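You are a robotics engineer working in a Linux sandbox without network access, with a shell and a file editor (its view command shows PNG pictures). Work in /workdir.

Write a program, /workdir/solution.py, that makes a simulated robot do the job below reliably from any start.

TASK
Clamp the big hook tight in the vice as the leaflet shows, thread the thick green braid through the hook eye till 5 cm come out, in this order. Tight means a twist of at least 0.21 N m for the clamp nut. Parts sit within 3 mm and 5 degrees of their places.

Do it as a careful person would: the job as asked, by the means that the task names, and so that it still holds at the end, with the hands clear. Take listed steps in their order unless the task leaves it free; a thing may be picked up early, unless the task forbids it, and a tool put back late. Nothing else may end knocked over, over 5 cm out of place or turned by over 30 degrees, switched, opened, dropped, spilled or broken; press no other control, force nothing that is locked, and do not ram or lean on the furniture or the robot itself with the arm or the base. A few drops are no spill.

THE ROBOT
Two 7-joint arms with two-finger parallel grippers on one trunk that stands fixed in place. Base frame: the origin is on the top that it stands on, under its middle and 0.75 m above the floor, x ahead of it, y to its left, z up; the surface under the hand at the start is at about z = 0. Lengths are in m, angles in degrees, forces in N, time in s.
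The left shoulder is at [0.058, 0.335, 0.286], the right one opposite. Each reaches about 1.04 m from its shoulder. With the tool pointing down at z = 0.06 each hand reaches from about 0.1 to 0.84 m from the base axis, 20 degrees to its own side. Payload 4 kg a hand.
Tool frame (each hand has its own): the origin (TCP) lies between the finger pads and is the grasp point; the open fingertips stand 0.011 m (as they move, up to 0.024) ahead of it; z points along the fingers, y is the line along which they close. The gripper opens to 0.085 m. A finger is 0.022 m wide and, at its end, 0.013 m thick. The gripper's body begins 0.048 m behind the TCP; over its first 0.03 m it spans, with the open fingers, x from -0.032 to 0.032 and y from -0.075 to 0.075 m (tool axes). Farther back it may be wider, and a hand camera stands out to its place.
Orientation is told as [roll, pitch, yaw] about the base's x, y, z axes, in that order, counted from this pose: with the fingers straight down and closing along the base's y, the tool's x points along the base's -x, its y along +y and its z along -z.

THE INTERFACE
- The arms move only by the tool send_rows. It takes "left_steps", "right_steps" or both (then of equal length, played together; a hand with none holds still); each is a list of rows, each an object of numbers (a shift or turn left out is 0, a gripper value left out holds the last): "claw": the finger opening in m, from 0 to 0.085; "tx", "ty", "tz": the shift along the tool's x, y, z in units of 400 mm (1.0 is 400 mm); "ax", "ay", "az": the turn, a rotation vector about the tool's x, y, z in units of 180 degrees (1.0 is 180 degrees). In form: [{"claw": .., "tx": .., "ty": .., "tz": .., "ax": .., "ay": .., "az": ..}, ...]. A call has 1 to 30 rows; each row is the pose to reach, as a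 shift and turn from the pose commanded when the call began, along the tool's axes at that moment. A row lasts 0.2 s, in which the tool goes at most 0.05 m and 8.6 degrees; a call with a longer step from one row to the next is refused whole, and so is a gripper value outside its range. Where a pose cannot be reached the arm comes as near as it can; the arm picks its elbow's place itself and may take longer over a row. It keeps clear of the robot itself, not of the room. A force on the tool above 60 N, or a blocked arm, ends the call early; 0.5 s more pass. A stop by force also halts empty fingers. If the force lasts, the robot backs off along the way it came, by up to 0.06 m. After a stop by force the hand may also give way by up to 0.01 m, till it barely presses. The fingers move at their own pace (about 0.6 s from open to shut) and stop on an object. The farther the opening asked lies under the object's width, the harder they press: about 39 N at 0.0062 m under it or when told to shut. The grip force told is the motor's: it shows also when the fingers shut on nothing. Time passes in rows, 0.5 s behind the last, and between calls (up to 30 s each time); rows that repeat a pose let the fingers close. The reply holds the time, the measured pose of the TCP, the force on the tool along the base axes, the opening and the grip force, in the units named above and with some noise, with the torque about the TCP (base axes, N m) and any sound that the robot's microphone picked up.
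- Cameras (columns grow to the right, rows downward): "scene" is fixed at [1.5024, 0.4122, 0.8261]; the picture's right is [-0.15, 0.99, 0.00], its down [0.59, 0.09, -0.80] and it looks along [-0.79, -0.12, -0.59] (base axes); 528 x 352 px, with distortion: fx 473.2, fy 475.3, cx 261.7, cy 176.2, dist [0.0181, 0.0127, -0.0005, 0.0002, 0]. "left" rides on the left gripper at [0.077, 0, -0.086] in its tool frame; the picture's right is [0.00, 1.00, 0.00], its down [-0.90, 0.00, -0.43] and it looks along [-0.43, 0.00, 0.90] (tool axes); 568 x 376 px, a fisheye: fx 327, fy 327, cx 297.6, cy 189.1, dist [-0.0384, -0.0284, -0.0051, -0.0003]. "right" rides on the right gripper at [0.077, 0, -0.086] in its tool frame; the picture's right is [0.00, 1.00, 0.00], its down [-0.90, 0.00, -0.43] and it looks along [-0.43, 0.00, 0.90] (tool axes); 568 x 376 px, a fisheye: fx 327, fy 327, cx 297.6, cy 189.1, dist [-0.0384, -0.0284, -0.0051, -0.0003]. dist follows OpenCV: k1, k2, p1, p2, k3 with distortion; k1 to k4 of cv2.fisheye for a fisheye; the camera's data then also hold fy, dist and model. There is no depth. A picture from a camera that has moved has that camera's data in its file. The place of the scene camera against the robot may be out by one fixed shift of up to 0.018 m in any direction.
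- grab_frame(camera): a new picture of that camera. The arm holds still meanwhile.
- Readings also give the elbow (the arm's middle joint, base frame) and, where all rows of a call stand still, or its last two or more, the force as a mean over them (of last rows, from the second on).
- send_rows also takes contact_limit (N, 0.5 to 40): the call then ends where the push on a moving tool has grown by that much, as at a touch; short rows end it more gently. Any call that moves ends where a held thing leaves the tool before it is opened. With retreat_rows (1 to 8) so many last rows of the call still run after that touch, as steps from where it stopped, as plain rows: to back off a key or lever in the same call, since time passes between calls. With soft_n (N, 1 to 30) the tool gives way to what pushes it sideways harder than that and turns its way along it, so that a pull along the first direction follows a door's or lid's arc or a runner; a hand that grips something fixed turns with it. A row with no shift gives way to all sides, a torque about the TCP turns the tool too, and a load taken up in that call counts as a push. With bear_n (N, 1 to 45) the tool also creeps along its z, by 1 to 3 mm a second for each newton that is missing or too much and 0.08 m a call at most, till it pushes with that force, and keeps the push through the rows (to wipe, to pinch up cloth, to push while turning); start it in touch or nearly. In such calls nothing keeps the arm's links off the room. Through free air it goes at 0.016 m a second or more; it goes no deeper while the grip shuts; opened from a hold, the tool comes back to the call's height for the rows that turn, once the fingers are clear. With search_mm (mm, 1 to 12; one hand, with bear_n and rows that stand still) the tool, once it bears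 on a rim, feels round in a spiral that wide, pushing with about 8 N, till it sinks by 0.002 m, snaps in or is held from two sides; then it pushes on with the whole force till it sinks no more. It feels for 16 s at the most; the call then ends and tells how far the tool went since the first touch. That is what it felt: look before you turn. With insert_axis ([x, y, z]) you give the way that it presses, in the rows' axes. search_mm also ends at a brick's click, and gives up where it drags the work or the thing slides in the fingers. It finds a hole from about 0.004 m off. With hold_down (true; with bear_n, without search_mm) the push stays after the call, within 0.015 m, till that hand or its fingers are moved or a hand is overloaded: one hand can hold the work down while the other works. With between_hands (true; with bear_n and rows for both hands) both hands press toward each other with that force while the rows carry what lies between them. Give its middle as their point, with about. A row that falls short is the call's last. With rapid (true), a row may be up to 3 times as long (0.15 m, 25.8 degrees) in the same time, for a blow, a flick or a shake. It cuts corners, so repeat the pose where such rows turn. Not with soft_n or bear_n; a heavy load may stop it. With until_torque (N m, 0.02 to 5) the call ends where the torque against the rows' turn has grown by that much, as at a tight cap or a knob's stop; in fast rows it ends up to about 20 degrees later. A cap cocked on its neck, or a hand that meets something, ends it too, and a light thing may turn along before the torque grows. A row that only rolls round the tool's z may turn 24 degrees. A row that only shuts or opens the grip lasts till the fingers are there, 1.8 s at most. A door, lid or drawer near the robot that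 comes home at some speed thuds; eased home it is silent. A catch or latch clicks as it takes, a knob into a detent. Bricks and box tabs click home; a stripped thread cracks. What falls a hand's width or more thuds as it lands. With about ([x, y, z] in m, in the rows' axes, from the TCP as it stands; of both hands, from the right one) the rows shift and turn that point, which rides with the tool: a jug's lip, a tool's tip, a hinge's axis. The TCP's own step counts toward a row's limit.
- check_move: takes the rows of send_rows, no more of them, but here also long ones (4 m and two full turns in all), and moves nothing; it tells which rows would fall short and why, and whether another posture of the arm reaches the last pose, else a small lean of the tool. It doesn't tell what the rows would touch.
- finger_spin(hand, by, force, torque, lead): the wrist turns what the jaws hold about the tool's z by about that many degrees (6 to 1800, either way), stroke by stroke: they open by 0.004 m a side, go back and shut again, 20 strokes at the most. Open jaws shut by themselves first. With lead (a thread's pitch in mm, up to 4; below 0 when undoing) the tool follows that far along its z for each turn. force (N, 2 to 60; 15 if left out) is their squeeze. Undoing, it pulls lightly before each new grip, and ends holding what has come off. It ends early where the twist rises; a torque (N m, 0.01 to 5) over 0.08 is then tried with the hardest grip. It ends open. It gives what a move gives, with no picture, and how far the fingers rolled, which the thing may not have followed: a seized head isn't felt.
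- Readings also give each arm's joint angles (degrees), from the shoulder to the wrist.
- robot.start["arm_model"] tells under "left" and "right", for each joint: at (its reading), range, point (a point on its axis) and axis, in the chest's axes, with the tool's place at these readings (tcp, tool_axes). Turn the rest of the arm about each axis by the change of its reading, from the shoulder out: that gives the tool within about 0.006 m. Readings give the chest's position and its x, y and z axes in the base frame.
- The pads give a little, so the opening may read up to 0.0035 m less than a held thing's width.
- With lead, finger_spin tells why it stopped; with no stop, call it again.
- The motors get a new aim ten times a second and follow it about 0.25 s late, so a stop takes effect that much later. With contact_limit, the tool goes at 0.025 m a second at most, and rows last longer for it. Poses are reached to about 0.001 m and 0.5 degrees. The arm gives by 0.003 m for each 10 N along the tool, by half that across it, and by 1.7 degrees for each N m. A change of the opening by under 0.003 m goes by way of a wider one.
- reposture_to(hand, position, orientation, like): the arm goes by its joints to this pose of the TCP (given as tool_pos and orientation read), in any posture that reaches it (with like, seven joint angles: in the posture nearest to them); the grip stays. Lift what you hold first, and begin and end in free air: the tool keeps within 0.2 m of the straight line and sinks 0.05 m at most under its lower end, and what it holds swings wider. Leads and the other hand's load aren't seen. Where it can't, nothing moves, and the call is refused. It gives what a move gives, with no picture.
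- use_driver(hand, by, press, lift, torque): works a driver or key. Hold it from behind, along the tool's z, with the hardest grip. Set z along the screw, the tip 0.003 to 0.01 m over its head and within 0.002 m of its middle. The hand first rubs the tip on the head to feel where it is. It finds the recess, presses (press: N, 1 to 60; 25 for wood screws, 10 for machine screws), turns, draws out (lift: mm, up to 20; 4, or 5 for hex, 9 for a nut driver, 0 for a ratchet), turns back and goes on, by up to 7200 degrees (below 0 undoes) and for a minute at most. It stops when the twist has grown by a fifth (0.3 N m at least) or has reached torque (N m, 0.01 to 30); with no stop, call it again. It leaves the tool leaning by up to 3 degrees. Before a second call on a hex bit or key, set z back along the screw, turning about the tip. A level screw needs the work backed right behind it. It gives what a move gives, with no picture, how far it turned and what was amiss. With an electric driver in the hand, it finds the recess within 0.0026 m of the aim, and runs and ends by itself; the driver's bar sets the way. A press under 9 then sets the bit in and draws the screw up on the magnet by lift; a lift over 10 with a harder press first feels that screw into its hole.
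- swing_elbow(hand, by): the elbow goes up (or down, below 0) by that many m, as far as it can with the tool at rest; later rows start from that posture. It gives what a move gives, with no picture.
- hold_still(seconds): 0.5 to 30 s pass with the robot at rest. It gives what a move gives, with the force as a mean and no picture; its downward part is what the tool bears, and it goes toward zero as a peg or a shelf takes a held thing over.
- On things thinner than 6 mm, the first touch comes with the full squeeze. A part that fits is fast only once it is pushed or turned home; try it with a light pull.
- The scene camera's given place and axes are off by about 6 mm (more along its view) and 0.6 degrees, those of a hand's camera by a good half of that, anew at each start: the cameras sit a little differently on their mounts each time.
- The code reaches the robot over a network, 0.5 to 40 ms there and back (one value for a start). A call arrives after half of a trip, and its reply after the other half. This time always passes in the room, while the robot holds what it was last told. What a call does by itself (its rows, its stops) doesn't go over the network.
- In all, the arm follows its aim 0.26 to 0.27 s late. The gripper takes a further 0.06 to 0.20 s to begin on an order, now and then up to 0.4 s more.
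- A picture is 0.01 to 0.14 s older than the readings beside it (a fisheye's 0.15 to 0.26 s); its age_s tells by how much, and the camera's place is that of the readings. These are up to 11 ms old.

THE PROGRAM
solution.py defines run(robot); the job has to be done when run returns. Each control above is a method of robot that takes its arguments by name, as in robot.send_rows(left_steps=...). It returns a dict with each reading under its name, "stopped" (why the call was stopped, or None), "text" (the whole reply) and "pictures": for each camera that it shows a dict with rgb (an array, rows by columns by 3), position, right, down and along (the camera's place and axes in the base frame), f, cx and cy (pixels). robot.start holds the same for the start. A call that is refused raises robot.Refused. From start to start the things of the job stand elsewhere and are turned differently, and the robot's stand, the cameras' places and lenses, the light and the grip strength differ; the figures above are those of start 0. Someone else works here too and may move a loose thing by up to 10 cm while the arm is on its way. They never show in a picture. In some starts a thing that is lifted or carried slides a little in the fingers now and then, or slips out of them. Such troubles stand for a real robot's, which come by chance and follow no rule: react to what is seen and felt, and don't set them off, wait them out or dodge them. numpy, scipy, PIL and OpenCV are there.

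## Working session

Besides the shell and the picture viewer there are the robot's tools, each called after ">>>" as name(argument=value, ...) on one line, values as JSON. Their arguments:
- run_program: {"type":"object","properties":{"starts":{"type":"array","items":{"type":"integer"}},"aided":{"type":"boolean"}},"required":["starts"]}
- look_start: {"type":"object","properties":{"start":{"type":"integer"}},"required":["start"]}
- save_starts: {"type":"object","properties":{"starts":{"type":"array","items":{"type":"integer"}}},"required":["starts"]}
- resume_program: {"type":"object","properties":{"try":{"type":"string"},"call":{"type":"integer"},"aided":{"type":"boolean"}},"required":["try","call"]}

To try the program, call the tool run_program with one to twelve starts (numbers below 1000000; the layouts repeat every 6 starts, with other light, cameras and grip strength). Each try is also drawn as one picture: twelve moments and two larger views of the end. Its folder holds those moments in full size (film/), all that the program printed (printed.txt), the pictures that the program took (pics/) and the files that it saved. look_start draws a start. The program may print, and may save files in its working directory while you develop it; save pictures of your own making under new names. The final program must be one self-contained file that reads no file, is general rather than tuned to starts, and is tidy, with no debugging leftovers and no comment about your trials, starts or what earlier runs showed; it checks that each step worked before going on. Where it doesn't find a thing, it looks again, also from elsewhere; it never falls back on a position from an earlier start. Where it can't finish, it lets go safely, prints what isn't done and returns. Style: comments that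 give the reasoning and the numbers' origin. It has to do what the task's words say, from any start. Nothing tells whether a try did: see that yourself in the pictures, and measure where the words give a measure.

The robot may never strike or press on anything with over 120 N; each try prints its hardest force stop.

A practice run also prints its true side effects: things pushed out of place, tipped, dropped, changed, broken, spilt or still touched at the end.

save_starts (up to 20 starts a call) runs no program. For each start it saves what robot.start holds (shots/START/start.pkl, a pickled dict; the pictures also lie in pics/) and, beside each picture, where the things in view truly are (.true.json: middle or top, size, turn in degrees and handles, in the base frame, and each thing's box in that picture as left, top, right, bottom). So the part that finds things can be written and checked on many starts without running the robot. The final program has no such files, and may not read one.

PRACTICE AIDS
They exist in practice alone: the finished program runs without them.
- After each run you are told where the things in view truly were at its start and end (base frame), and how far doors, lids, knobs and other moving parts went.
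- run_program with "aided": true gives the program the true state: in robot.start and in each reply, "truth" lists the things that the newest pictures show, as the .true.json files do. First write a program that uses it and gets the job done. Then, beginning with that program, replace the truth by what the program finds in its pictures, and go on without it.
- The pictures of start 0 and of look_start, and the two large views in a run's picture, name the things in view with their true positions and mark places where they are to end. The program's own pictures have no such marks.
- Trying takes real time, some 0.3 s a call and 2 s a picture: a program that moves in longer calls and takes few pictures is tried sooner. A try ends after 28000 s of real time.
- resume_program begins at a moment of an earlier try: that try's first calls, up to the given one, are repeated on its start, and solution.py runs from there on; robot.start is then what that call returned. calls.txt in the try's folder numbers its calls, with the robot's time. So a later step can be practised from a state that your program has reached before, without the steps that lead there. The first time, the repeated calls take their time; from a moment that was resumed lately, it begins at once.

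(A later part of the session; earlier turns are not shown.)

View /workdir/v/a.png

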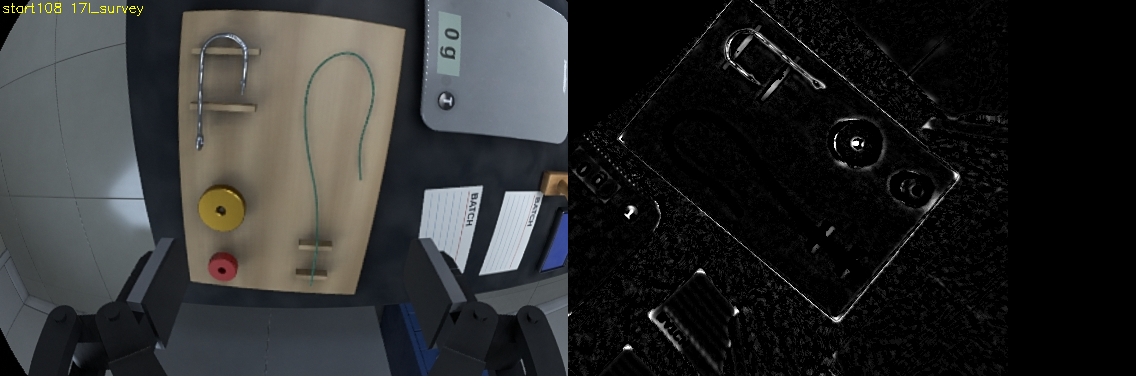

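```bash
cd /workdir; ls; wc -l parts/*; cat parts/a_head.py parts/b_vision.py
```

```text
dev
final.py
mk.sh
parts
parts_014
parts_019
parts_027
pics
runs
shots
solution.py
start0
v
   93 parts/a_head.py
  294 parts/b_vision.py
  177 parts/c_find.py
   99 parts/d_braid.py
  175 parts/e_hand.py
  646 parts/f_job.py
 1484 total
"""Clamp the big hook in the tying vice, then thread the green braid through its eye.

The left hand lays the hook round the vice's boss, puts disc and nut on the stud, spins the
nut tight and pushes the braid's tip through the eye; the right hand pulls the braid on.
Every place comes from the hand cameras.  Lengths are in m, angles in degrees.
"""
import cv2
import numpy as np
from scipy.optimize import least_squares
from scipy.signal import savgol_filter
from scipy.sparse.csgraph import dijkstra
from scipy.spatial import KDTree
from scipy.spatial.transform import Rotation

X, Y, Z = np.eye(3)
MM = 0.001


class Trouble(Exception):
    """A step that cannot be finished."""


class Slipped(Trouble):
    """The held thing has left the fingers."""


# ---------------------------------------------------------------- geometry

def unit(vector):
    return vector / np.maximum(np.linalg.norm(vector, axis=-1, keepdims=True), 1e-12)


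def turn(axis, degrees):
    return Rotation.from_rotvec(unit(np.asarray(axis, float)) * np.radians(degrees)).as_matrix()


def bearing(vector):
    return float(np.degrees(np.arctan2(vector[1], vector[0])))


def angle_between(a, b):
    return float(np.degrees(np.arccos(np.clip(unit(a) @ unit(b), -1, 1))))


class Pose:
    """A frame: its origin and its axes (the columns of rot)."""

    def __init__(self, pos, rot=None):
        self.pos = np.array(pos, float)
        self.rot = np.eye(3) if rot is None else np.array(rot, float)

    def __call__(self, points):
        """Points of this frame, told in the outer frame."""
        return np.asarray(points) @ self.rot.T + self.pos

    def __matmul__(self, other):
        return Pose(self(other.pos), self.rot @ other.rot)

    def inverse(self):
        return Pose(-self.rot.T @ self.pos, self.rot.T)

    def shifted(self, by):
        return Pose(self.pos + by, self.rot)

    def nudged(self, step):
        """Shifted by step[:3] and turned by the rotation vector step[3:6], in its own axes."""
        return self @ Pose(step[:3], Rotation.from_rotvec(step[3:6]).as_matrix())

    @property
    def yaw(self):
        return bearing(self.rot[:, 0])

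    @property
    def slant(self):
        return angle_between(self.rot[:, 2], Z)


def holding(point, at, rot):
    """The pose with axes rot whose own point `point` lies at the place `at`."""
    return Pose(at - rot @ point, rot)


FINGERS_DOWN = np.diag([-1.0, 1.0, -1.0])       # the tool's axes at orientation [0, 0, 0]


def facing(heading, lean=0.0):
    """Tool axes, fingers down, with the camera on the side `heading` of the hand.

    A positive lean swings the fingertips toward the camera's side.
    """
    return turn(Z, heading - 180) @ turn(Y, lean) @ FINGERS_DOWN


# ---------------------------------------------------------------- pictures

# Colours are differences of logarithms, which a change of brightness leaves alone.
# Typical values: nut red 0.9 (wood 0.2), brass yellow 0.9 (wood 0.35), vice blue 0.6
# (table 0.1).  DARK and LIGHT go by red alone, in which the vice's blue is dark too.
RED, YELLOW, BLUE, DARK, LIGHT = range(5)


class View:
    """A fisheye picture and the way between its pixels and the base frame."""

    def __init__(self, picture, tool, mount):
        """mount is the camera's pose in the tool's frame."""
        self.rgb = np.asarray(picture["rgb"], np.uint8)
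        self.tool, self.camera = tool, tool @ mount
        self.focal = np.array([picture["f"], picture["fy"]])
        self.centre = np.array([picture["cx"], picture["cy"]])
        self.lens = np.r_[np.asarray(picture["dist"])[3::-1], 1.0]
        self.smooth = cv2.GaussianBlur(self.rgb.astype(np.float32), (0, 0), 0.6)
        self.light = 2 * cv2.GaussianBlur(self.smooth.mean(axis=2), (0, 0), 8) + 30
        # 8 grey levels are added so that the grain of dark pixels does not pass for colour.
        r, g, b = np.moveaxis(np.log(self.smooth + 8), -1, 0)
        self.colours = np.dstack([r - g, g - b, b - r, -r, r])

    def project(self, points):
        """Pixels of base-frame points; far outside the picture for those beyond the lens."""
        local = (np.asarray(points) - self.camera.pos) @ self.camera.rot
        off_axis = np.arctan2(np.linalg.norm(local[..., :2], axis=-1), local[..., 2])
        radius = np.where(off_axis < 1.2, off_axis * np.polyval(self.lens, off_axis ** 2), 9.0)
        return unit(local[..., :2]) * radius[..., None] * self.focal + self.centre

    def own_rays(self, pixels):
        flat = (np.asarray(pixels, float) - self.centre) / self.focal
        radius = np.linalg.norm(flat, axis=-1, keepdims=True)
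        off_axis = radius
        for _ in range(12):
            off_axis = radius / np.polyval(self.lens, np.minimum(off_axis, 1.2) ** 2)
        return np.concatenate([unit(flat) * np.sin(off_axis), np.cos(off_axis)], axis=-1)

    def rays(self, pixels):
        return self.own_rays(pixels) @ self.camera.rot.T

    def at_height(self, pixels, z):
        rays = self.rays(pixels)
        return self.camera.pos + rays * (z - self.camera.pos[2]) / rays[..., 2:]

    def sees(self, pixels):
        return np.all((pixels > 2) & (pixels < np.array(self.rgb.shape[1::-1]) - 3), axis=-1)

    @staticmethod
    def sample(image, pixels):
        """Values of an image (of up to four layers) at a grid of pixels."""
        grid = np.atleast_3d(pixels).astype(np.float32) if pixels.ndim == 3 else pixels[None].astype(np.float32)
        values = cv2.remap(image, grid, None, cv2.INTER_LINEAR, borderMode=cv2.BORDER_REPLICATE)
        return values if pixels.ndim == 3 else values[0]

    def colour_at(self, colour, points):
        return self.sample(self.colours[..., colour], self.project(points))


class Plan:
    """A picture redrawn as a map of the plane at height z, one pixel to the mm."""

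    def __init__(self, view, z, half=0.25):
        middle = view.at_height(view.centre, z)
        self.corner = middle - half * (X + Y)
        steps = np.arange(int(2 * half / MM))
        self.view = view
        self.pixels = view.project(self.place(np.dstack(np.meshgrid(steps, steps))))
        self.seen = view.sees(self.pixels)

    def place(self, cells):
        cells = np.asarray(cells, float)
        return self.corner + MM * (cells[..., :1] * X + cells[..., 1:] * Y)

    def layer(self, image):
        return self.view.sample(image, self.pixels)

    def blobs(self, colour, level, least, most):
        """Bounding rectangles (middle, sides, angle) of the patches of a colour, by area in mm^2."""
        mask = (self.layer(self.view.colours[..., colour]) > level) & self.seen
        mask = cv2.morphologyEx(mask.astype(np.uint8), cv2.MORPH_OPEN, np.ones((3, 3), np.uint8))
        outlines, _ = cv2.findContours(mask, cv2.RETR_EXTERNAL, cv2.CHAIN_APPROX_SIMPLE)
        boxes = [cv2.minAreaRect(o) for o in outlines if least < cv2.contourArea(o) < most]
        return [(self.place(middle), np.array(sides) * MM, angle) for middle, sides, angle in boxes]


# ---------------------------------------------------------------- camera mounts

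def told_camera(picture):
    axes = np.array([picture["right"], picture["down"], picture["along"]]).T
    return Pose(picture["position"], Rotation.from_matrix(axes).as_matrix())


def find_mount(views, told):
    """How a camera really sits on its hand, starting from the told mount.

    The two rays to a feature seen in two pictures must meet.  Returns the mount under which
    they meet best, and how many features then agree within a pixel.
    """
    sift = cv2.SIFT_create(contrastThreshold=0.02, enable_precise_upscale=True)
    found = [sift.detectAndCompute(cv2.cvtColor(v.rgb, cv2.COLOR_RGB2GRAY), None) for v in views]
    rays = [v.own_rays([k.pt for k in keys]) if keys else None for v, (keys, _) in zip(views, found)]
    pairs = []
    for i, (keys, looks) in enumerate(found):
        for j in range(i):
            if len(keys) < 2 or len(found[j][0]) < 2:
                continue
            for best, second in cv2.BFMatcher().knnMatch(looks, found[j][1], k=2):
                # Large features shift with the point of view, so only small ones count.
                if best.distance < 0.75 * second.distance and keys[best.queryIdx].size < 8:
                    pairs.append((i, j, rays[i][best.queryIdx], rays[j][best.trainIdx]))
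    if len(pairs) < 50:
        return told, 0
    first, second, own_a, own_b = (np.array(column) for column in zip(*pairs))

    def misses(error):
        """For each pair the gap between the rays in pixels, and whether it is worth using."""
        cameras = [v.tool @ told.nudged(error) for v in views]
        places, axes = np.array([c.pos for c in cameras]), np.array([c.rot for c in cameras])
        a, b = np.einsum("nij,nj->ni", axes[first], own_a), np.einsum("nij,nj->ni", axes[second], own_b)
        base, across = places[second] - places[first], np.cross(a, b)
        sine = np.maximum(np.linalg.norm(across, axis=1), 1e-6)
        ranges = np.array([np.sum(np.cross(base, ray) * across, 1) for ray in (b, a)]) / sine ** 2
        gap = np.sum(base * across, 1) / sine / np.maximum(np.hypot(*ranges), 1e-6) * views[0].focal[0]
        # Nearer than 0.14 m are only the robot's own fingers; beyond 0.8 m is the room.
        return gap, (ranges.min(0) > 0.14) & (ranges.max(0) < 0.8) & (sine > 0.1)

    usual = np.r_[[4 * MM] * 3, [np.radians(0.35)] * 3]      # the mounts' stated error
    error = np.zeros(6)
    for gate, grain in ((14, 2.0), (3, 0.5), (1, 0.3)):
        gap, usable = misses(error)
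        use = usable & (np.abs(gap) < gate)
        error = least_squares(lambda e: np.r_[misses(e)[0][use], 0.3 * e / usual], error,
                              loss="cauchy", f_scale=grain, x_scale=usual).x
    return told.nudged(error), int(use.sum())


# ---------------------------------------------------------------- shapes

# Each shape is a function of the camera's place in the part's own frame.  It returns points
# of the part's outline, the outward direction there, and the colour that falls off outward.
# All sizes were measured on the parts.

def circle(radius, z, count=48):
    angles = np.linspace(0, 2 * np.pi, count, endpoint=False)
    outward = np.c_[np.cos(angles), np.sin(angles), np.zeros(count)]
    return outward * radius + z * Z, outward


def joined(*pieces):
    return (np.vstack([p[0] for p in pieces]), np.vstack([p[1] for p in pieces]),
            np.concatenate([np.full(len(p[0]), p[2]) for p in pieces]))


def wire_outline(line, radius, eye):
    """Steel is lighter than the table and the vice."""
    tangent = unit(np.gradient(line, axis=0))
    side = unit(np.cross(tangent, line - eye))
    return np.vstack([line + radius * side, line - radius * side]), np.vstack([side, -side]), LIGHT


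# The vice's frame: origin on the table under the stud, x along the hook's shank toward its eye.
BASE_MIDDLE, BASE_HALF, BASE_TOP = 35.3 * MM, np.array([75 * MM, 47.5 * MM]), 12 * MM
PLATE_TOP, STUD_TOP = 76 * MM, 106 * MM


def base_shape(eye):
    pieces = []
    for outward, along in ((X, Y), (-X, Y), (Y, X), (-Y, X)):
        reach, length = BASE_HALF @ np.abs(outward[:2]), BASE_HALF @ along[:2] - 5 * MM
        edge = BASE_MIDDLE * X + reach * outward + np.linspace(-length, length, int(length / 0.002))[:, None] * along
        wall_seen = (eye - edge[0]) @ outward > 0
        pieces.append((edge + (0 if wall_seen else BASE_TOP) * Z, np.tile(outward, (len(edge), 1)), BLUE))
    return joined(*pieces)


# The hook's frame: origin in the middle of the bend, x along the shank, z up when it lies as
# the leaflet shows.  The eye stands upright, so its axis is y.
BEND, WIRE = 19.2 * MM, 1.8 * MM
EYE = np.array([77.5 * MM, -BEND, 0])
EYE_RING, EYE_WIRE = 6.65 * MM, 1.65 * MM


def hook_line(shank_end):
    """The wire's middle line from the barb round the bend to a place on the shank."""
    arc = np.radians(np.arange(90, 270, 6))
    point, shank = np.arange(0.016, 0.001, -0.002), np.arange(0, shank_end, 0.002)
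    return np.vstack([point[:, None] * X + BEND * Y, BEND * np.c_[np.cos(arc), np.sin(arc), 0 * arc],
                      shank[:, None] * X - BEND * Y])


def ring_line():
    arc = np.radians(np.arange(-150, 151, 12))
    return EYE + EYE_RING * np.c_[np.cos(arc), 0 * arc, np.sin(arc)]


def hook_shape(eye):
    return joined(wire_outline(hook_line(0.068), WIRE, eye), wire_outline(ring_line(), EYE_WIRE, eye))


def bend_shape(eye):
    """The part of the hook that the fingers do not hide."""
    return joined(wire_outline(hook_line(0.046), WIRE, eye))


def eye_shape(eye):
    """The part of the hook that stands out of the vice."""
    shank = np.arange(0.044, 0.068, 0.002)[:, None] * X - BEND * Y
    return joined(wire_outline(shank, WIRE, eye), wire_outline(ring_line(), EYE_WIRE, eye))


def about(point, shape):
    """The same shape with its origin moved to this point, so that a fit turns it there."""
    def moved(eye):
        points, outward, colours = shape(eye + point)
        return points - point, outward, colours
    return moved


# ---------------------------------------------------------------- fitting a shape

def edge_profiles(view, shape, pose, offsets):
    """How strong an edge is at each offset (pixels) across each point of the outline.

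    Also returns how far each point moves outward, in pixels, for each of the pose's six
    freedoms and for a shift of the camera along its view.
    """
    points, outward, colours = shape(pose.inverse()(view.camera.pos))
    pixels = view.project(pose(points))
    normal = unit(view.project(pose(points + 0.1 * MM * outward)) - pixels)
    small = 1e-5
    moved = [pose.nudged(small * step)(points) for step in np.eye(6)]
    moved.append(pose(points) - small * view.camera.rot[:, 2])
    slopes = np.array([np.sum((view.project(m) - pixels) * normal, axis=1) / small for m in moved]).T

    def drop(image, span):
        inner, outer = (pixels[:, None] + (offsets[None, :, None] + d) * normal[:, None] for d in (-span, span))
        return view.sample(image, inner) - view.sample(image, outer)

    # The plain values tell where an edge is; the colours, which smear it, only whose it is.
    strength = np.linalg.norm(drop(view.smooth, 1), axis=-1) / view.sample(view.light, pixels)[:, None]
    for colour in set(colours):
        rows = colours == colour
        strength[rows] *= np.clip(drop(view.colours[..., colour], 2.5)[rows] / 0.2, 0, 1)
    seen = view.sees(pixels)
    return strength[seen], slopes[seen], len(points)


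def fit_shape(views, shape, guess, shift, tilt=(0, 0, 0), depth=0.0):
    """Move a shape onto the edges in the pictures.

    shift (mm), tilt (degrees) and depth (mm, of the cameras along their view) tell how far
    the guess may be off.  Returns the pose, the share of its outline that lies on edges, and
    the depth correction.  Many trial poses are scored first, so that clutter cannot capture
    the fit; least squares on the nearest edges then finishes it.
    """
    spread = np.r_[np.broadcast_to(shift, 3) * MM, np.radians(tilt), depth * MM]
    offsets = np.arange(-40, 40.01, 0.5)
    random = np.random.default_rng(0)
    told = [v.camera for v in views]
    total, share = np.zeros(7), 0.0
    for width in (1.0, 0.4, 0.15, 0, 0, 0):
        pose = guess.nudged(spread * total)
        for view, camera in zip(views, told):
            view.camera = camera.shifted(camera.rot[:, 2] * spread[6] * total[6])
        parts = [edge_profiles(v, shape, pose, offsets) for v in views]
        strength, slopes = np.vstack([p[0] for p in parts]), np.vstack([p[1] for p in parts]) * spread
        if len(strength) < 10:
            break
        rows = np.arange(len(strength))
        if width:
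            # An edge counts fully from a step of 0.25; wide searches see it blurred.
            votes = cv2.GaussianBlur(np.tanh(strength / 0.25), (0, 0), sigmaX=0.1 + 3 * width, sigmaY=0.01)
            steps = np.vstack([np.zeros(7), random.uniform(-width, width, (4000, 7)) * (spread > 0)])
            cells = np.clip(np.rint((steps @ slopes.T - offsets[0]) / 0.5), 0, len(offsets) - 1).astype(int)
            score = votes[rows, cells].mean(axis=1) - 0.01 * np.sum((total + steps) ** 2, axis=1)
            total = total + steps[np.argmax(score)]
        else:
            near = np.abs(offsets) <= 2
            local = strength[:, near]
            peak = local.argmax(axis=1)
            on_edge = (peak > 0) & (peak < local.shape[1] - 1) & (local.max(axis=1) > 0.07)
            left, top, right = (local[rows, np.clip(peak + d, 0, local.shape[1] - 1)] for d in (-1, 0, 1))
            miss = offsets[near][peak] + 0.25 * (right - left) / np.maximum(2 * top - left - right, 1e-6)
            weight = on_edge * np.tanh(top / 0.25) / (1 + (miss / 0.8) ** 2)
            total = total + np.linalg.solve((slopes.T * weight) @ slopes + np.eye(7),
                                            (slopes.T * weight) @ miss - total)
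            share = float(np.sum(on_edge & (np.abs(miss) < 1.2))) / sum(p[2] for p in parts)
    for view, camera in zip(views, told):
        view.camera = camera
    return guess.nudged(spread * total), share, spread[6] * total[6]
```

```bash
cd /workdir; cat parts/c_find.py
```

```text
# ---------------------------------------------------------------- vice and parts

BOARD_TOP, REST_TOP = 9 * MM, 21 * MM       # the parts board, and the rests that stand on it
TIP = 24 * MM                               # how far the shut fingertips stand ahead of the TCP
ASLANT = 8                                  # on flat ground the hook's upright eye tips it by 5 degrees
CLEARLY = 0.06                              # two fits of one pose differ by less in their share


def find_vice(view):
    """The vice's frame from a picture taken high above it, or None."""
    best, best_share = None, 0.4
    for middle, _, angle in Plan(view, BASE_TOP, 0.3).blobs(BLUE, 0.4, 4000, 22000):
        for yaw in angle + np.arange(0, 360, 90):
            guess = holding(BASE_MIDDLE * X + BASE_TOP * Z, middle, turn(Z, yaw))
            pose, share, _ = fit_shape([view], base_shape, guess, (20, 20, 0), (0, 0, 10))
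            # The base looks alike both ways round; the grey head stands on one end only.
            head = pose(circle(22 * MM, PLATE_TOP)[0])
            free = pose(circle(10 * MM, BASE_TOP)[0] + 0.09 * X)
            blue = [np.median(view.colour_at(BLUE, spot)) for spot in (head, free)]
            if share > best_share and blue[0] < 0.3 < blue[1]:
                best, best_share = pose, share
    return best


def on_wood(view, points):
    """Whether the ground at these points has the board's colour: blue -0.55, where the table has 0.1."""
    return view.colour_at(BLUE, points) < -0.2


def level_or_aslant(views, shape, middle, pose, share):
    """A fallen part may lie aslant on a rest or an edge.  That counts if it fits clearly better."""
    tipped, tipped_share, _ = fit_shape(views, about(middle, shape), pose @ Pose(middle), (4, 4, 10), (22, 22, 4))
    if tipped_share > share + CLEARLY and tipped.slant > ASLANT:
        return tipped @ Pose(-middle), tipped_share
    return pose, share


class Round:
    """Disc or nut.  Its frame has the origin in the middle of its foot and z up its bore."""

    grip = np.zeros(3)

    def __init__(self, name, radius, height, waist, bore, colour, reach, seat):
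        """waist: where the wall's full radius begins.  reach: how far the fingertips stand
        ahead of the TCP at this width.  seat: the foot's height when it is set on the stud."""
        self.name, self.radius, self.height, self.waist = name, radius, height, waist
        self.bore, self.colour, self.reach = bore, colour, reach
        self.width, self.opening = 2 * radius, 2 * radius + 0.022
        # Turned so, the fingers come down between the vice's fork and its heel stop.
        self.seat = Pose(seat * Z, turn(Z, -45))
        self.entry = STUD_TOP - seat
        self.body = np.vstack([circle(radius, z)[0] for z in (0, height)])

    def shape(self, eye):
        rim, outward = circle(self.radius, self.height - 0.3 * MM)
        wall_seen = np.sum((eye - rim) * outward, axis=1) > 0
        rim[wall_seen, 2] = self.waist
        return joined((rim, outward, self.colour), (*circle(self.bore, self.height, 16), DARK))

    def guesses(self, view):
        face = np.pi * (self.radius / MM) ** 2
        for middle, sides, _ in Plan(view, BOARD_TOP + self.height).blobs(self.colour, 0.62, 0.6 * face, 2.2 * face):
            if 0.8 < sides.min() / self.width < 1.25:
                yield fit_shape([view], self.shape, Pose(middle - self.height * Z), (10, 10, 0))[0]

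    def fit_lying(self, views, guess):
        pose, share, _ = fit_shape(views, self.shape, Pose(guess.pos), (6, 6, 10))
        return level_or_aslant(views, self.shape, self.height / 2 * Z, pose, share)

    def fit_held(self, view, guess):
        # The pads centre it; it can slide along them and tip about the line between them.
        return fit_shape([view], self.shape, guess, (8, 1.5, 8), (0, 12, 0))[:2]

    def fit_seated(self, views, guess):
        return fit_shape(views, self.shape, guess, (2, 2, 14))[:2]

    def grasps(self, pose, shoulder, attempt):
        """Where the fingertips go, and the headings that serve, best first.

        They stop just short of the ground.  With the camera outward, the hand can lean for reach.
        Each attempt comes from another side; a part that lies aslant is first tried by its level diameter.
        """
        outward = (pose.pos - shoulder) * [1, 1, 0]
        heading = bearing(outward) - 45 * attempt
        if pose.slant > ASLANT and attempt < 2:
            heading = bearing(pose.rot[:, 2] * np.sign(pose.rot[:, 2] @ outward))
        turns = np.array(sorted(range(-150, 181, 30), key=abs))
        return [(pose(max(self.waist / 2, 1.5 * MM) * Z), heading + turns)]

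    def in_fingers(self, pose):
        """Its pose in the tool's frame once the pads have centred it and set it square to them."""
        up = unit(pose.rot[:, 2] * [1, 0, 1])
        return Pose(pose.pos * [1, 0, 1], np.c_[np.cross(-Y, up), -Y, up])


def steel_map(plan):
    """Where a thin thing is greyer than the wood or paint round it, or lighter than the table."""
    flat = plan.layer(plan.view.rgb)
    here, around = np.log(flat + 8.0), np.log(cv2.medianBlur(flat, 15) + 8.0)
    tint_here, tint_around = np.abs(here[..., 0] - here[..., 2]), np.abs(around[..., 0] - around[..., 2])
    greyer = (tint_around - tint_here) / 0.25
    lighter = (here - around).min(axis=2) / 0.6 * (tint_around < 0.25) * (tint_here < 0.25)
    braid = cv2.dilate(plan.layer(braid_strength(plan.view)), np.ones((5, 5), np.uint8))
    return (np.clip(np.maximum(greyer, lighter), 0, 1) * plan.seen * (braid == 0)).astype(np.float32)


class Hook:
    """The hook, lying the same way up as in the vice."""

    name, width, opening, reach = "big hook", 4 * MM, 0.016, TIP
    seat = Pose((PLATE_TOP + 2 * MM) * Z)
    entry = 12 * MM                         # the fork's prongs are the first thing it can meet
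    grip = 62 * MM * X - BEND * Y           # the stretch of shank that stands free of rests and vice
    body = np.vstack([hook_line(0.07), ring_line()])

    def guesses(self, view):
        """Turn and slide a drawing of the hook over the steel map."""
        line = np.vstack([hook_line(EYE[0] + EYE_RING), np.arange(0.018, 0.028, 0.002)[:, None] * X + BEND * Y])
        middle = (line.max(axis=0) + line.min(axis=0)) / 2
        for z in (REST_TOP + 2 * MM, BOARD_TOP + 3 * MM, 3 * MM):
            plan = Plan(view, z, 0.22)
            steel = steel_map(plan)
            matches = []
            for yaw in range(0, 360, 4):
                drawing = np.zeros((135, 135), np.float32)
                for cell in np.rint((line - middle) @ turn(Z, yaw).T / MM + 67).astype(int):
                    drawing[cell[1], cell[0]] += 1 / len(line)
                drawing = cv2.GaussianBlur(drawing, (0, 0), 1.2) - cv2.GaussianBlur(drawing, (0, 0), 5)
                _, score, _, cell = cv2.minMaxLoc(cv2.filter2D(steel, -1, drawing))
                matches.append((score, yaw, cell))
            score, yaw, cell = max(matches)
            if score > 0.28:                # the hook scores about 0.45, clutter up to 0.23
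                yield holding(middle, plan.place(cell), turn(Z, yaw))

    def fit_lying(self, views, guess):
        # On wood it is the steel's bluer colour that tells its edges from those of rests and shadows.
        points, outward, _ = hook_shape(Z)
        colours = np.where(on_wood(views[1], guess(points + 5 * MM * outward)), BLUE, LIGHT)

        def shape(eye):
            return *hook_shape(eye)[:2], colours

        pose, share, _ = fit_shape(views, shape, guess, (6, 6, 8), (0, 5, 5))
        # On its rests it lies level and at a known height, which makes the fit finer.
        on_rests = Pose([*pose.pos[:2], REST_TOP + 2 * MM], turn(Z, pose.yaw))
        on_rests, rests_share, _ = fit_shape(views, shape, on_rests, (5, 5, 0), (0, 0, 3))
        if rests_share > share - CLEARLY:
            pose, share = on_rests, rests_share
        return level_or_aslant(views, shape, 0.03 * X, pose, share)

    def fit_held(self, view, guess):
        shape = about(self.grip, bend_shape)
        pose, share, _ = fit_shape([view], shape, guess @ Pose(self.grip), (8, 0.5, 4), (1, 12, 1))
        return pose @ Pose(-self.grip), share

    def fit_seated(self, views, guess):
        return fit_shape(views, hook_shape, guess, (5, 5, 6), (3, 5, 5))[:2]

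    def grasps(self, pose, shoulder, attempt):
        """The fingertips go 8 mm under the shank, and the camera over the bend.

        Where something keeps them from their place, they take hold nearer to the bend.
        """
        backs = np.roll(np.arange(0, 0.06, 0.006), -3 * max(attempt - 1, 0))
        return [(pose(self.grip - back * X) - 8 * MM * Z, [pose.yaw + 180]) for back in backs]

    def in_fingers(self, pose):
        """Its pose in the tool's frame once the pads have centred the shank and turned it along them."""
        return holding(self.grip, pose(self.grip) * [1, 0, 1], turn(Z, 180 - pose.yaw) @ pose.rot)


HOOK = Hook()
DISC = Round("clamp disc", 23.6 * MM, 12 * MM, 0.0, 5.2 * MM, YELLOW, reach=21.5 * MM, seat=PLATE_TOP + 4 * MM)
# The nut slides 6 mm onto the stud's plain tip before the thread begins.
NUT = Round("clamp nut", 15.9 * MM, 19 * MM, 6.4 * MM, 4.3 * MM, RED, reach=23.5 * MM, seat=STUD_TOP - 6 * MM)
```

```bash
cd /workdir; cat parts/d_braid.py parts/e_hand.py; cat dev/hooks.py; cat dev/off.py
```

```text
# ---------------------------------------------------------------- the braid

def braid_strength(view):
    """How much greener each pixel is than its surroundings; 0 where it is not braid.

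    Close up the braid stands out by about 0.3 on wood, table and vice alike, and from 0.3 m
    by 0.1.  The median over 21 pixels removes green things that are wider than it ever looks.
    """
    r, g, b = np.moveaxis(np.log(view.smooth + 8), -1, 0)
    green = np.clip((g - (r + b) / 2) * 160 + 100, 92, 255)      # red counts as no less green than grey
    strength = (green - cv2.medianBlur(np.rint(green).astype(np.uint8), 21)) / 160
    # Brass is green by this measure too, but redder; so is the vice's wall, but bluer.
    strength[(g - r < -0.12) | (g - b < -0.2)] = 0
    count, labels = cv2.connectedComponents((strength > 0.045).astype(np.uint8))
    sure = np.bincount(labels[strength > 0.08], minlength=count) >= 20
    nearby = cv2.dilate(strength, np.ones((7, 7), np.uint8))
    return strength * sure[labels] * (strength > 0.3 * nearby)


def braid_ends(view):
    """Each end of green line in a picture, as pixels along its middle from the tip inward.

    At an end, the green pixels nearby all lie to one side.  Where the braid only passes out
    of sight it seems to end as well; a second picture tells the two apart.
    """
    strength = braid_strength(view)
    cells = np.argwhere(strength > 0)[:, ::-1].astype(float)
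    if len(cells) < 12:
        return []
    weights, tree = strength[strength > 0], KDTree(cells)
    neighbours = tree.sparse_distance_matrix(tree, 3.0, output_type="coo_matrix").tocsr()
    lopsided = np.array([np.linalg.norm(cells[near].mean(axis=0) - cell)
                         for cell, near in zip(cells, tree.query_ball_point(cells, 14))])
    lines = []
    while lopsided.max() > 5:
        start = np.argmax(lopsided)
        way = dijkstra(neighbours, indices=start, limit=204)
        lopsided[way < 14] = 0
        line = []
        for low in range(4, 200, 2):
            band = (way >= low) & (way < low + 4)
            # The braid is 10 pixels wide at the most; a band that spreads farther has come to a crossing.
            if not band.any() or np.ptp(cells[band], axis=0).max() > 14:
                break
            line.append(np.average(cells[band], axis=0, weights=weights[band]))
        if len(line) < 6:
            continue
        # The tip is where the green has faded to half, along the line's last stretch.
        onward = line[0] + np.arange(0, 12, 0.25)[:, None] * unit(line[0] - line[4])
        fade = view.sample(strength, onward)
        lines.append(np.vstack([onward[np.nonzero(fade >= 0.5 * fade[0])[0][-1]], line]))
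    return lines


def meeting(view_a, pixels_a, view_b, pixels_b):
    """Where the rays of two pictures pass nearest to each other, and the gap between them."""
    a, b = view_a.rays(pixels_a), view_b.rays(pixels_b)
    base, across = view_b.camera.pos - view_a.camera.pos, np.cross(a, b)
    reach_a, reach_b = (np.sum(np.cross(base, ray) * across, -1, keepdims=True)
                        / np.maximum(np.sum(across ** 2, -1, keepdims=True), 1e-9) for ray in (b, a))
    on_a, on_b = view_a.camera.pos + reach_a * a, view_b.camera.pos + reach_b * b
    return (on_a + on_b) / 2, np.linalg.norm(on_a - on_b, axis=-1)


def along(line, distances):
    """The points of a line at these distances from its beginning."""
    travelled = np.r_[0, np.cumsum(np.linalg.norm(np.diff(line, axis=0), axis=1))]
    return np.stack([np.interp(distances, travelled, column) for column in line.T], axis=-1)


def length(line):
    return float(np.linalg.norm(np.diff(line, axis=0), axis=1).sum())


def ends_in_space(first, second):
    """The ends of the braid that both pictures show, as lines in the base frame, tip first.

    From the tip on, each pixel of the first line is paired with the pixel of the second whose
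    ray meets its own nearest to the point before.  Lines that are not the same soon part.
    """
    ends, others = [], [along(line, np.arange(0, length(line), 0.5)) for line in braid_ends(second)]
    for line in braid_ends(first):
        for other in others:
            tip, gap = meeting(first, line[0], second, other[0])
            if gap > 2.5 * MM or np.linalg.norm(first.project(tip) - line[0]) > 5:
                continue
            end = [tip]
            for pixel in along(line, np.arange(2, length(line), 2)):
                points, gaps = meeting(first, pixel, second, other)
                steps = np.linalg.norm(points - end[-1], axis=1)
                best = np.argmin(gaps + 0.15 * steps)
                if gaps[best] > 1.5 * MM or steps[best] > 8 * MM:
                    break
                end.append(points[best])
            if len(end) >= 7:
                ends.append(savgol_filter(end, 7, 1, axis=0))
    return ends


# ---------------------------------------------------------------- the hands

WIDE = 0.085
CLEAR = 0.17        # at this TCP height fingers and load pass 30 mm over the nut on the vice


def straight(start, goal, step, extra_turns):
    """Poses a row apart from start to goal, with so many more full turns about the tool's z."""
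    change = start.rot.T @ goal.rot
    swing_axis, swing = np.cross(Z, change[:, 2]), angle_between(Z, change[:, 2])
    roll = bearing((turn(swing_axis, -swing) @ change)[:, 0]) + 360 * extra_turns
    count = int(max(np.linalg.norm(goal.pos - start.pos) / step, np.hypot(swing, roll) / 8)) + 1
    return [Pose(start.pos + part * (goal.pos - start.pos),
                 start.rot @ turn(swing_axis, part * swing) @ turn(Z, part * roll))
            for part in np.arange(1, count + 1) / count]


def hand_gap(tool, opening, points):
    """The least distance from these points to boxes round the gripper."""
    half = opening / 2 / MM
    boxes = np.array([[[-11, -13 - half, -18], [11, 13 + half, 24]],        # fingers
                      [[-16, -31 - half, -35], [16, 31 + half, -18]],       # their links
                      [[-32, -78, -320], [32, 78, -35]],                    # body
                      [[-57, -48, -174], [100, 48, -85]]]) * MM             # camera
    local = tool.inverse()(points)[:, None]
    return np.linalg.norm(local - np.clip(local, boxes[:, 0], boxes[:, 1]), axis=2).min()


class Hand:
    """One arm with its gripper and its camera."""

    def __init__(self, robot, side, readings):
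        """readings is shared by both hands and always holds the newest reply."""
        self.robot, self.side, self.readings = robot, side, readings
        self.model = robot.start["arm_model"][side]
        self.chest = Pose(readings["chest position"], np.transpose(readings["chest axes"]))
        self.shoulder = self.chest(self.model["point"][1])
        self.mount = self.pose.inverse() @ told_camera(robot.start["pictures"][side])

    def reading(self, name):
        return np.array(self.readings[f"{self.side}_{name}"])

    @property
    def pose(self):
        rot = Rotation.from_euler("xyz", self.reading("orientation"), degrees=True).as_matrix()
        return Pose(self.reading("tool_pos"), rot @ FINGERS_DOWN)

    def call(self, control, **arguments):
        """Use one of the robot's controls; returns why it stopped early, if it did."""
        try:
            self.readings.update(getattr(self.robot, control)(**arguments))
        except self.robot.Refused as refusal:
            raise Trouble(refusal) from refusal
        stopped = self.readings["stopped"]
        if stopped and "left the tool" in stopped:
            raise Slipped(stopped)
        return stopped

    def rows(self, rows, **options):
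        return self.call("send_rows", **{self.side + "_steps": rows}, **options)

    def grip(self, opening):
        self.rows([{"claw": float(opening)}])

    def nip(self):
        """Close lightly on the braid; tells whether it is between the fingers.

        Fully shut, they crush and kink it.  1.7 mm is the least opening that does not count as
        shut, and they land up to 1 mm off it; so they try until they feel the 2 mm braid or pass it.
        """
        for _ in range(30):
            self.grip(6.5 * MM)
            self.grip(1.7 * MM)
            self.call("hold_still", seconds=0.6)
            if self.reading("grasp_force") > 1.2:       # empty fingers read up to 0.4 N
                return True
            if self.reading("width") < 0.9 * MM:
                break
        return False

    def holds(self, part):
        # The pads give, so the opening may read up to 3.5 mm short.
        return -3.5 * MM < self.reading("width") - part.width < 2.5 * MM and self.reading("grasp_force") > 5

    def look(self):
        self.call("hold_still", seconds=0.6)        # the arm and the picture each lag by 0.26 s
        return View(self.robot.grab_frame(camera=self.side)["pictures"][self.side], self.pose, self.mount)

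    def look_twice(self, goal, aside, opening):
        """A picture from so far beside the goal, and one from the goal."""
        self.travel(goal @ Pose(aside * Y), opening=opening)
        first = self.look()
        self.move(goal)
        return first, self.look()

    def looking_at(self, point, rot, distance, upward=0.0):
        """The tool's pose that shows a point so many degrees above the picture's middle."""
        return holding(self.mount(turn(X, upward) @ Z * distance), point, rot)

    def reaches(self, tool):
        """The wrist lies 0.31 m behind the TCP and gets 0.735 m from the shoulder."""
        return np.linalg.norm(tool(-0.31 * Z) - self.shoulder) < 0.725

    def joints_after(self, joints, path):
        """Where the joints stand after a path, by the arm's model."""
        for goal in path:
            for _ in range(3):
                link, axes, points = self.chest, [], []
                for axis, point, angle in zip(self.model["axis"], self.model["point"], joints - self.model["at"]):
                    axes.append(link.rot @ axis)
                    points.append(link(point))
                    link = link @ holding(np.array(point), np.array(point), turn(axis, angle))
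                tool = link @ Pose(self.model["tcp"], np.transpose(self.model["tool_axes"]))
                miss = np.r_[goal.pos - tool.pos, Rotation.from_matrix(goal.rot @ tool.rot.T).as_rotvec()]
                slopes = np.hstack([np.cross(axes, tool.pos - np.array(points)), axes]).T
                joints = joints + np.degrees(slopes.T @ np.linalg.solve(slopes @ slopes.T + 1e-4 * np.eye(6), miss))
        return joints

    def plan(self, goals, step):
        """Straight legs through the goals, each rolling the way that the wrist has room for."""
        path, joints = [self.pose], self.reading("joint angles")
        for goal in goals:
            options = []
            for extra_turns in (0, -1, 1):
                leg = straight(path[-1], goal, step, extra_turns)
                after = self.joints_after(joints, leg)
                options.append((abs(after[6]), extra_turns, leg, after))
                if abs(after[6]) < 168:             # the last joint ends at 175
                    break
            _, _, leg, joints = min(options)
            path += leg
        return path

    def move(self, *goals, opening=None, step=0.035, touch=None):
        """Go through the goals.  With touch (N), stop at a contact and tell whether there was one."""
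        path = self.plan(goals, step)
        # Rows count from the call's first pose; 20 of them turn by less than half a turn.
        for first in range(0, len(path) - 1, 20):
            rows = []
            for pose in path[first + 1:first + 21]:
                change = path[first].inverse() @ pose
                numbers = np.r_[change.pos / 0.4, Rotation.from_matrix(change.rot).as_rotvec() / np.pi]
                rows.append(dict(zip(("tx", "ty", "tz", "ax", "ay", "az"), numbers.tolist())))
                if opening is not None:
                    rows[-1]["claw"] = float(opening)
            stopped = self.rows(rows, **({"contact_limit": touch} if touch else {}))
            if stopped and touch:
                return True
            if stopped:
                raise Trouble(stopped)
            # At the end of its reach the arm falls short without a stop; 25 mm are the least room planned.
            if np.linalg.norm(self.pose.pos - pose.pos) > 0.025:
                raise Trouble(f"the {self.side} hand falls short")
        return False

    def travel(self, goal, opening=None, step=0.035):
        """Up, over and down."""
        here = self.pose
        self.move(here.shifted(max(CLEAR - here.pos[2], 0) * Z), goal.shifted(max(CLEAR - goal.pos[2], 0) * Z),
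                  goal, opening=opening, step=step)

    def settle(self, goal):
        """Take out what is left of a move's error; the joints' play would overshoot a full step."""
        for _ in range(3):
            here = self.pose
            if np.linalg.norm(goal.pos - here.pos) < 0.4 * MM:
                return
            self.move(Pose(here.pos + 0.7 * (goal.pos - here.pos), goal.rot))
        if np.linalg.norm(goal.pos - self.pose.pos) > 2 * MM:
            raise Trouble(f"the {self.side} hand does not get to its place")

    def rise(self, by, opening=None):
        self.move(self.pose.shifted(by * Z), opening=opening, step=0.02)




# ======== development hooks (not part of the final program)
import pickle, traceback, sys, time
np.set_printoptions(precision=2, suppress=True, linewidth=220)
LOG = open('log.txt', 'w'); STATE = {'n': 0, 'truth': {}, 'bench': None, 'thr': None, 'calls': 0}
CLASSES = (Bench, Clamping, Threading)
def log(*a): print(*a, file=LOG); LOG.flush()
def caller():
    f = sys._getframe(2); names = []
    while f:
        if isinstance(f.f_locals.get('self'), CLASSES) and f.f_code.co_name != 'w': names.append(f.f_code.co_name)
        f = f.f_back
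    names = [n for n in names if n not in ('look_round', 'hover', 'lower_onto', '<listcomp>')]
    return names[0] if names else '?'
def vf(p):
    j = STATE['bench']
    return (j.vice.inverse()(p) if j and j.vice else np.array(p)) * 1e3
_call = Hand.call
def wcall(self, control, **k):
    try: return _call(self, control, **k)
    finally:
        r = self.readings; STATE['calls'] += 1; s = r['stopped']
        if sys._getframe(1).f_code.co_name == 'nip': STATE.setdefault('nip', []).append('%.1f/%.1f' % (self.reading('width') * 1e3, self.reading('grasp_force')))
        elif sys._getframe(3).f_code.co_name == 'nip': pass
        elif control != 'hold_still' or caller() in ('tighten',):
            extra = [l for l in r['text'].split('\n') if any(w in l for w in ('sound', 'heard', 'thud', 'crack', 'click', 'out of reach', 'short'))]
            log('  #%d' % STATE['calls'], caller(), self.side[0], control[:6], r['clock'], vf(self.pose.pos), self.reading('orientation'), 'F', self.reading('contact_force'), 'T', self.reading('wrist_torque'), 'w', self.reading('width'), self.reading('grasp_force'), 'q7', self.reading('joint angles')[6], (s or '').replace('stopped in ', '')[:75], ' '.join(extra)[:80])
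Hand.call = wcall
_nip = Hand.nip
def wnip(self):
    STATE['nip'] = []; r = _nip(self); log('STEP nip', self.side, r, *STATE['nip']); return r
Hand.nip = wnip
def wlook(self):
    self.call("hold_still", seconds=0.6)
    rep = self.robot.grab_frame(camera=self.side); pic = dict(rep["pictures"][self.side]); STATE['calls'] += 1
    v = View(pic, self.pose, self.mount); STATE['n'] += 1; v.name = '%02d%s_%s' % (STATE['n'], self.side[0], caller())
    pic.update(p=v.tool.pos, R=v.tool.rot, truth=rep.get('truth'), mount=(self.mount.pos, self.mount.rot), width=self.reading('width'))
    j = STATE['bench']; t = STATE['thr']; eye = t and t.eye; pic['vice'] = j.vice and (j.vice.pos, j.vice.rot); pic['eye'] = eye and (eye.pos, eye.rot)
    pickle.dump(pic, open(v.name + '.pkl', 'wb')); v.truth = {t['name']: t for t in rep.get('truth') or []}; STATE['truth'] = v.truth
    b = v.truth.get('thick green braid')
    log(' pic', v.name, '#%d' % STATE['calls'], *([eye.inverse()(np.array(b['corners'][:-1])).__mul__(1e3).round().astype(int).tolist()] if b and eye and 'corners' in b else []))
    return v
Hand.look = wlook
def true_pose(part):
    t = STATE['truth'].get(part.name)
    if not t: return None
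    return holding(np.array([0.0323, -0.0005, 0]) if part is HOOK else part.height / 2 * Z, np.array(t['centre']), turn(Z, t['yaw'])), t['tilt']
for cls in (Round, Hook):
    for name in ('fit_lying', 'fit_held', 'fit_seated'):
        def wrap(f, name):
            def w(self, views, guess):
                p, sh = f(self, views, guess); t = true_pose(self); d = guess.inverse() @ p
                log(' FIT', name, self.name, 'share %.2f' % sh, 'at', vf(p.pos), 'moved', d.pos * 1e3, 'tilt %.1f' % angle_between(p.rot[:, 2], Z), 'yaw %.1f' % p.yaw, *(('err', (p.pos - t[0].pos) * 1e3, 'true tilt', t[1]) if t else ()))
                return p, sh
            return w
        setattr(cls, name, wrap(getattr(cls, name), name))
_fm = find_mount
def find_mount(views, told):
    m, n = _fm(views, told); log(' MOUNT', n, told.inverse()(m.pos) * 1e3); return m, n
def brief(r):
    if isinstance(r, Pose): return 'Pose%s yaw %.1f' % (r.pos * 1e3, r.yaw)
    if isinstance(r, np.ndarray) and r.ndim == 2:
        t = STATE['thr']; q = t.eye.inverse()(r) if t and t.eye and np.linalg.norm(r[0]) > 0.2 else r
        return 'line %s .. %s len %.1f' % (q[0] * 1e3, q[-1] * 1e3, length(r) * 1e3)
    if isinstance(r, (tuple, list)): return len(r)
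    return str(r)[:60]
for cls in CLASSES:
    for name in [n for n in vars(cls) if n not in ('survey', 'look_round', 'way_in', 'grasp', 'hover', 'obstacles', 'grip_at', 'note_rests') and callable(getattr(cls, n))]:
        def wrap(f, name):
            def w(self, *a, **k):
                if isinstance(self, Bench): STATE['bench'] = self
                if isinstance(self, Threading): STATE['thr'] = self
                try: r = f(self, *a, **k)
                except Exception as e: log('STEP', name, 'RAISED', repr(e)[:150]); raise
                if name != '__init__': log('STEP', name, getattr(a[0], 'name', '') if a else '', '->', brief(r), '#%d' % STATE['calls'])
                if name in ('get_bearings', 'mount'): save_state()
                return r
            return w
        setattr(cls, name, wrap(getattr(cls, name), name))
def save_state():
    j = STATE['bench']
    pickle.dump({'mounts': [(h.mount.pos, h.mount.rot) for h in (j.left, j.right)], 'vice': j.vice and (j.vice.pos, j.vice.rot), 'model': {h.side: h.model for h in (j.left, j.right)}, 'obstacles': j.leaflet is not None and j.obstacles}, open('state.pkl', 'wb'))
_run = run
def run(robot):
    try: _run(robot)
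    except Exception: traceback.print_exc(limit=-3); traceback.print_exc(file=LOG)
    save_state()
import sys,pickle,time,glob,os
exec(''.join(open(f'/workdir/parts/{n}.py').read() for n in('a_head','b_vision','c_find','d_braid','e_hand','f_job')))
np.set_printoptions(precision=2,suppress=True,linewidth=200)
def V(run,n,mount=None):
    f=glob.glob(f'/workdir/runs/{run}/{n}*.pkl')[0]; p=pickle.load(open(f,'rb')); tool=Pose(p['p'],p['R'])
    mount=mount or (Pose(*p['mount']) if 'mount' in p else tool.inverse()@told_camera(p)); v=View(p,tool,mount); v.mount=mount; v.truth=p['truth']; v.name=run[4:]+' '+os.path.basename(f)[:-4]
    v.vice=p.get('vice') and Pose(*p['vice']); v.eye=p.get('eye') and Pose(*p['eye']); return v
def VS(run,key): return [V(run,os.path.basename(f)[:-4]) for f in sorted(glob.glob(f'/workdir/runs/{run}/*{key}*.pkl'),key=lambda f:int(os.path.basename(f).split('_')[0][:-1]))]
def TR(v,name):
    for t in v.truth or []:
        if t['name']==name: return t
def overlay(v,shape,pose,sc=3,pad=25,size=None):
    P,N,C=shape(pose.inverse()(v.camera.pos)); return marks(v,pose(P),sc,pad,size)
def marks(v,P,sc=3,pad=25,size=None):
    px=v.project(P); px=px[v.sees(px)]
    if not len(px): return np.zeros((10,10,3),np.uint8)
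    a=np.maximum(px.min(0)-pad,0).astype(int); b=(px.max(0)+pad).astype(int)
    im=v.rgb[a[1]:b[1],a[0]:b[0],::-1]
    if size: sc=size/max(im.shape[:2])
    im=cv2.resize(np.ascontiguousarray(im),None,fx=sc,fy=sc,interpolation=cv2.INTER_CUBIC)
    for q in (px-a+0.5)*sc-0.5: cv2.circle(im,tuple(np.rint(q).astype(int).tolist()),1,(255,0,255),-1)
    cv2.putText(im,getattr(v,'name',''),(2,12),0,0.45,(0,255,255),1)
    return im
def plain(v,sc=1):
    im=cv2.resize(v.rgb[:,:,::-1].copy(),None,fx=sc,fy=sc,interpolation=cv2.INTER_AREA); cv2.putText(im,v.name,(2,12),0,0.45,(0,255,255),1); return im
def draw(v,lines=None):
    im=plain(v); im[braid_strength(v)>0]=(0,255,255)
    for l in (braid_ends(v) if lines is None else lines):
        cv2.polylines(im,[np.rint(l).astype(np.int32)],False,(0,0,255),1); cv2.circle(im,tuple(np.rint(l[0]).astype(int).tolist()),5,(255,0,255),1)
    return im
def sheet(ims,cols,out='/workdir/v/a.png'):
    h=max(i.shape[0] for i in ims); w=max(i.shape[1] for i in ims)
    ims=[cv2.copyMakeBorder(i,0,h-i.shape[0],0,w-i.shape[1],0) for i in ims]
    while len(ims)%cols: ims.append(np.zeros_like(ims[0]))
    cv2.imwrite(out,np.vstack([np.hstack(ims[i:i+cols]) for i in range(0,len(ims),cols)]))
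```

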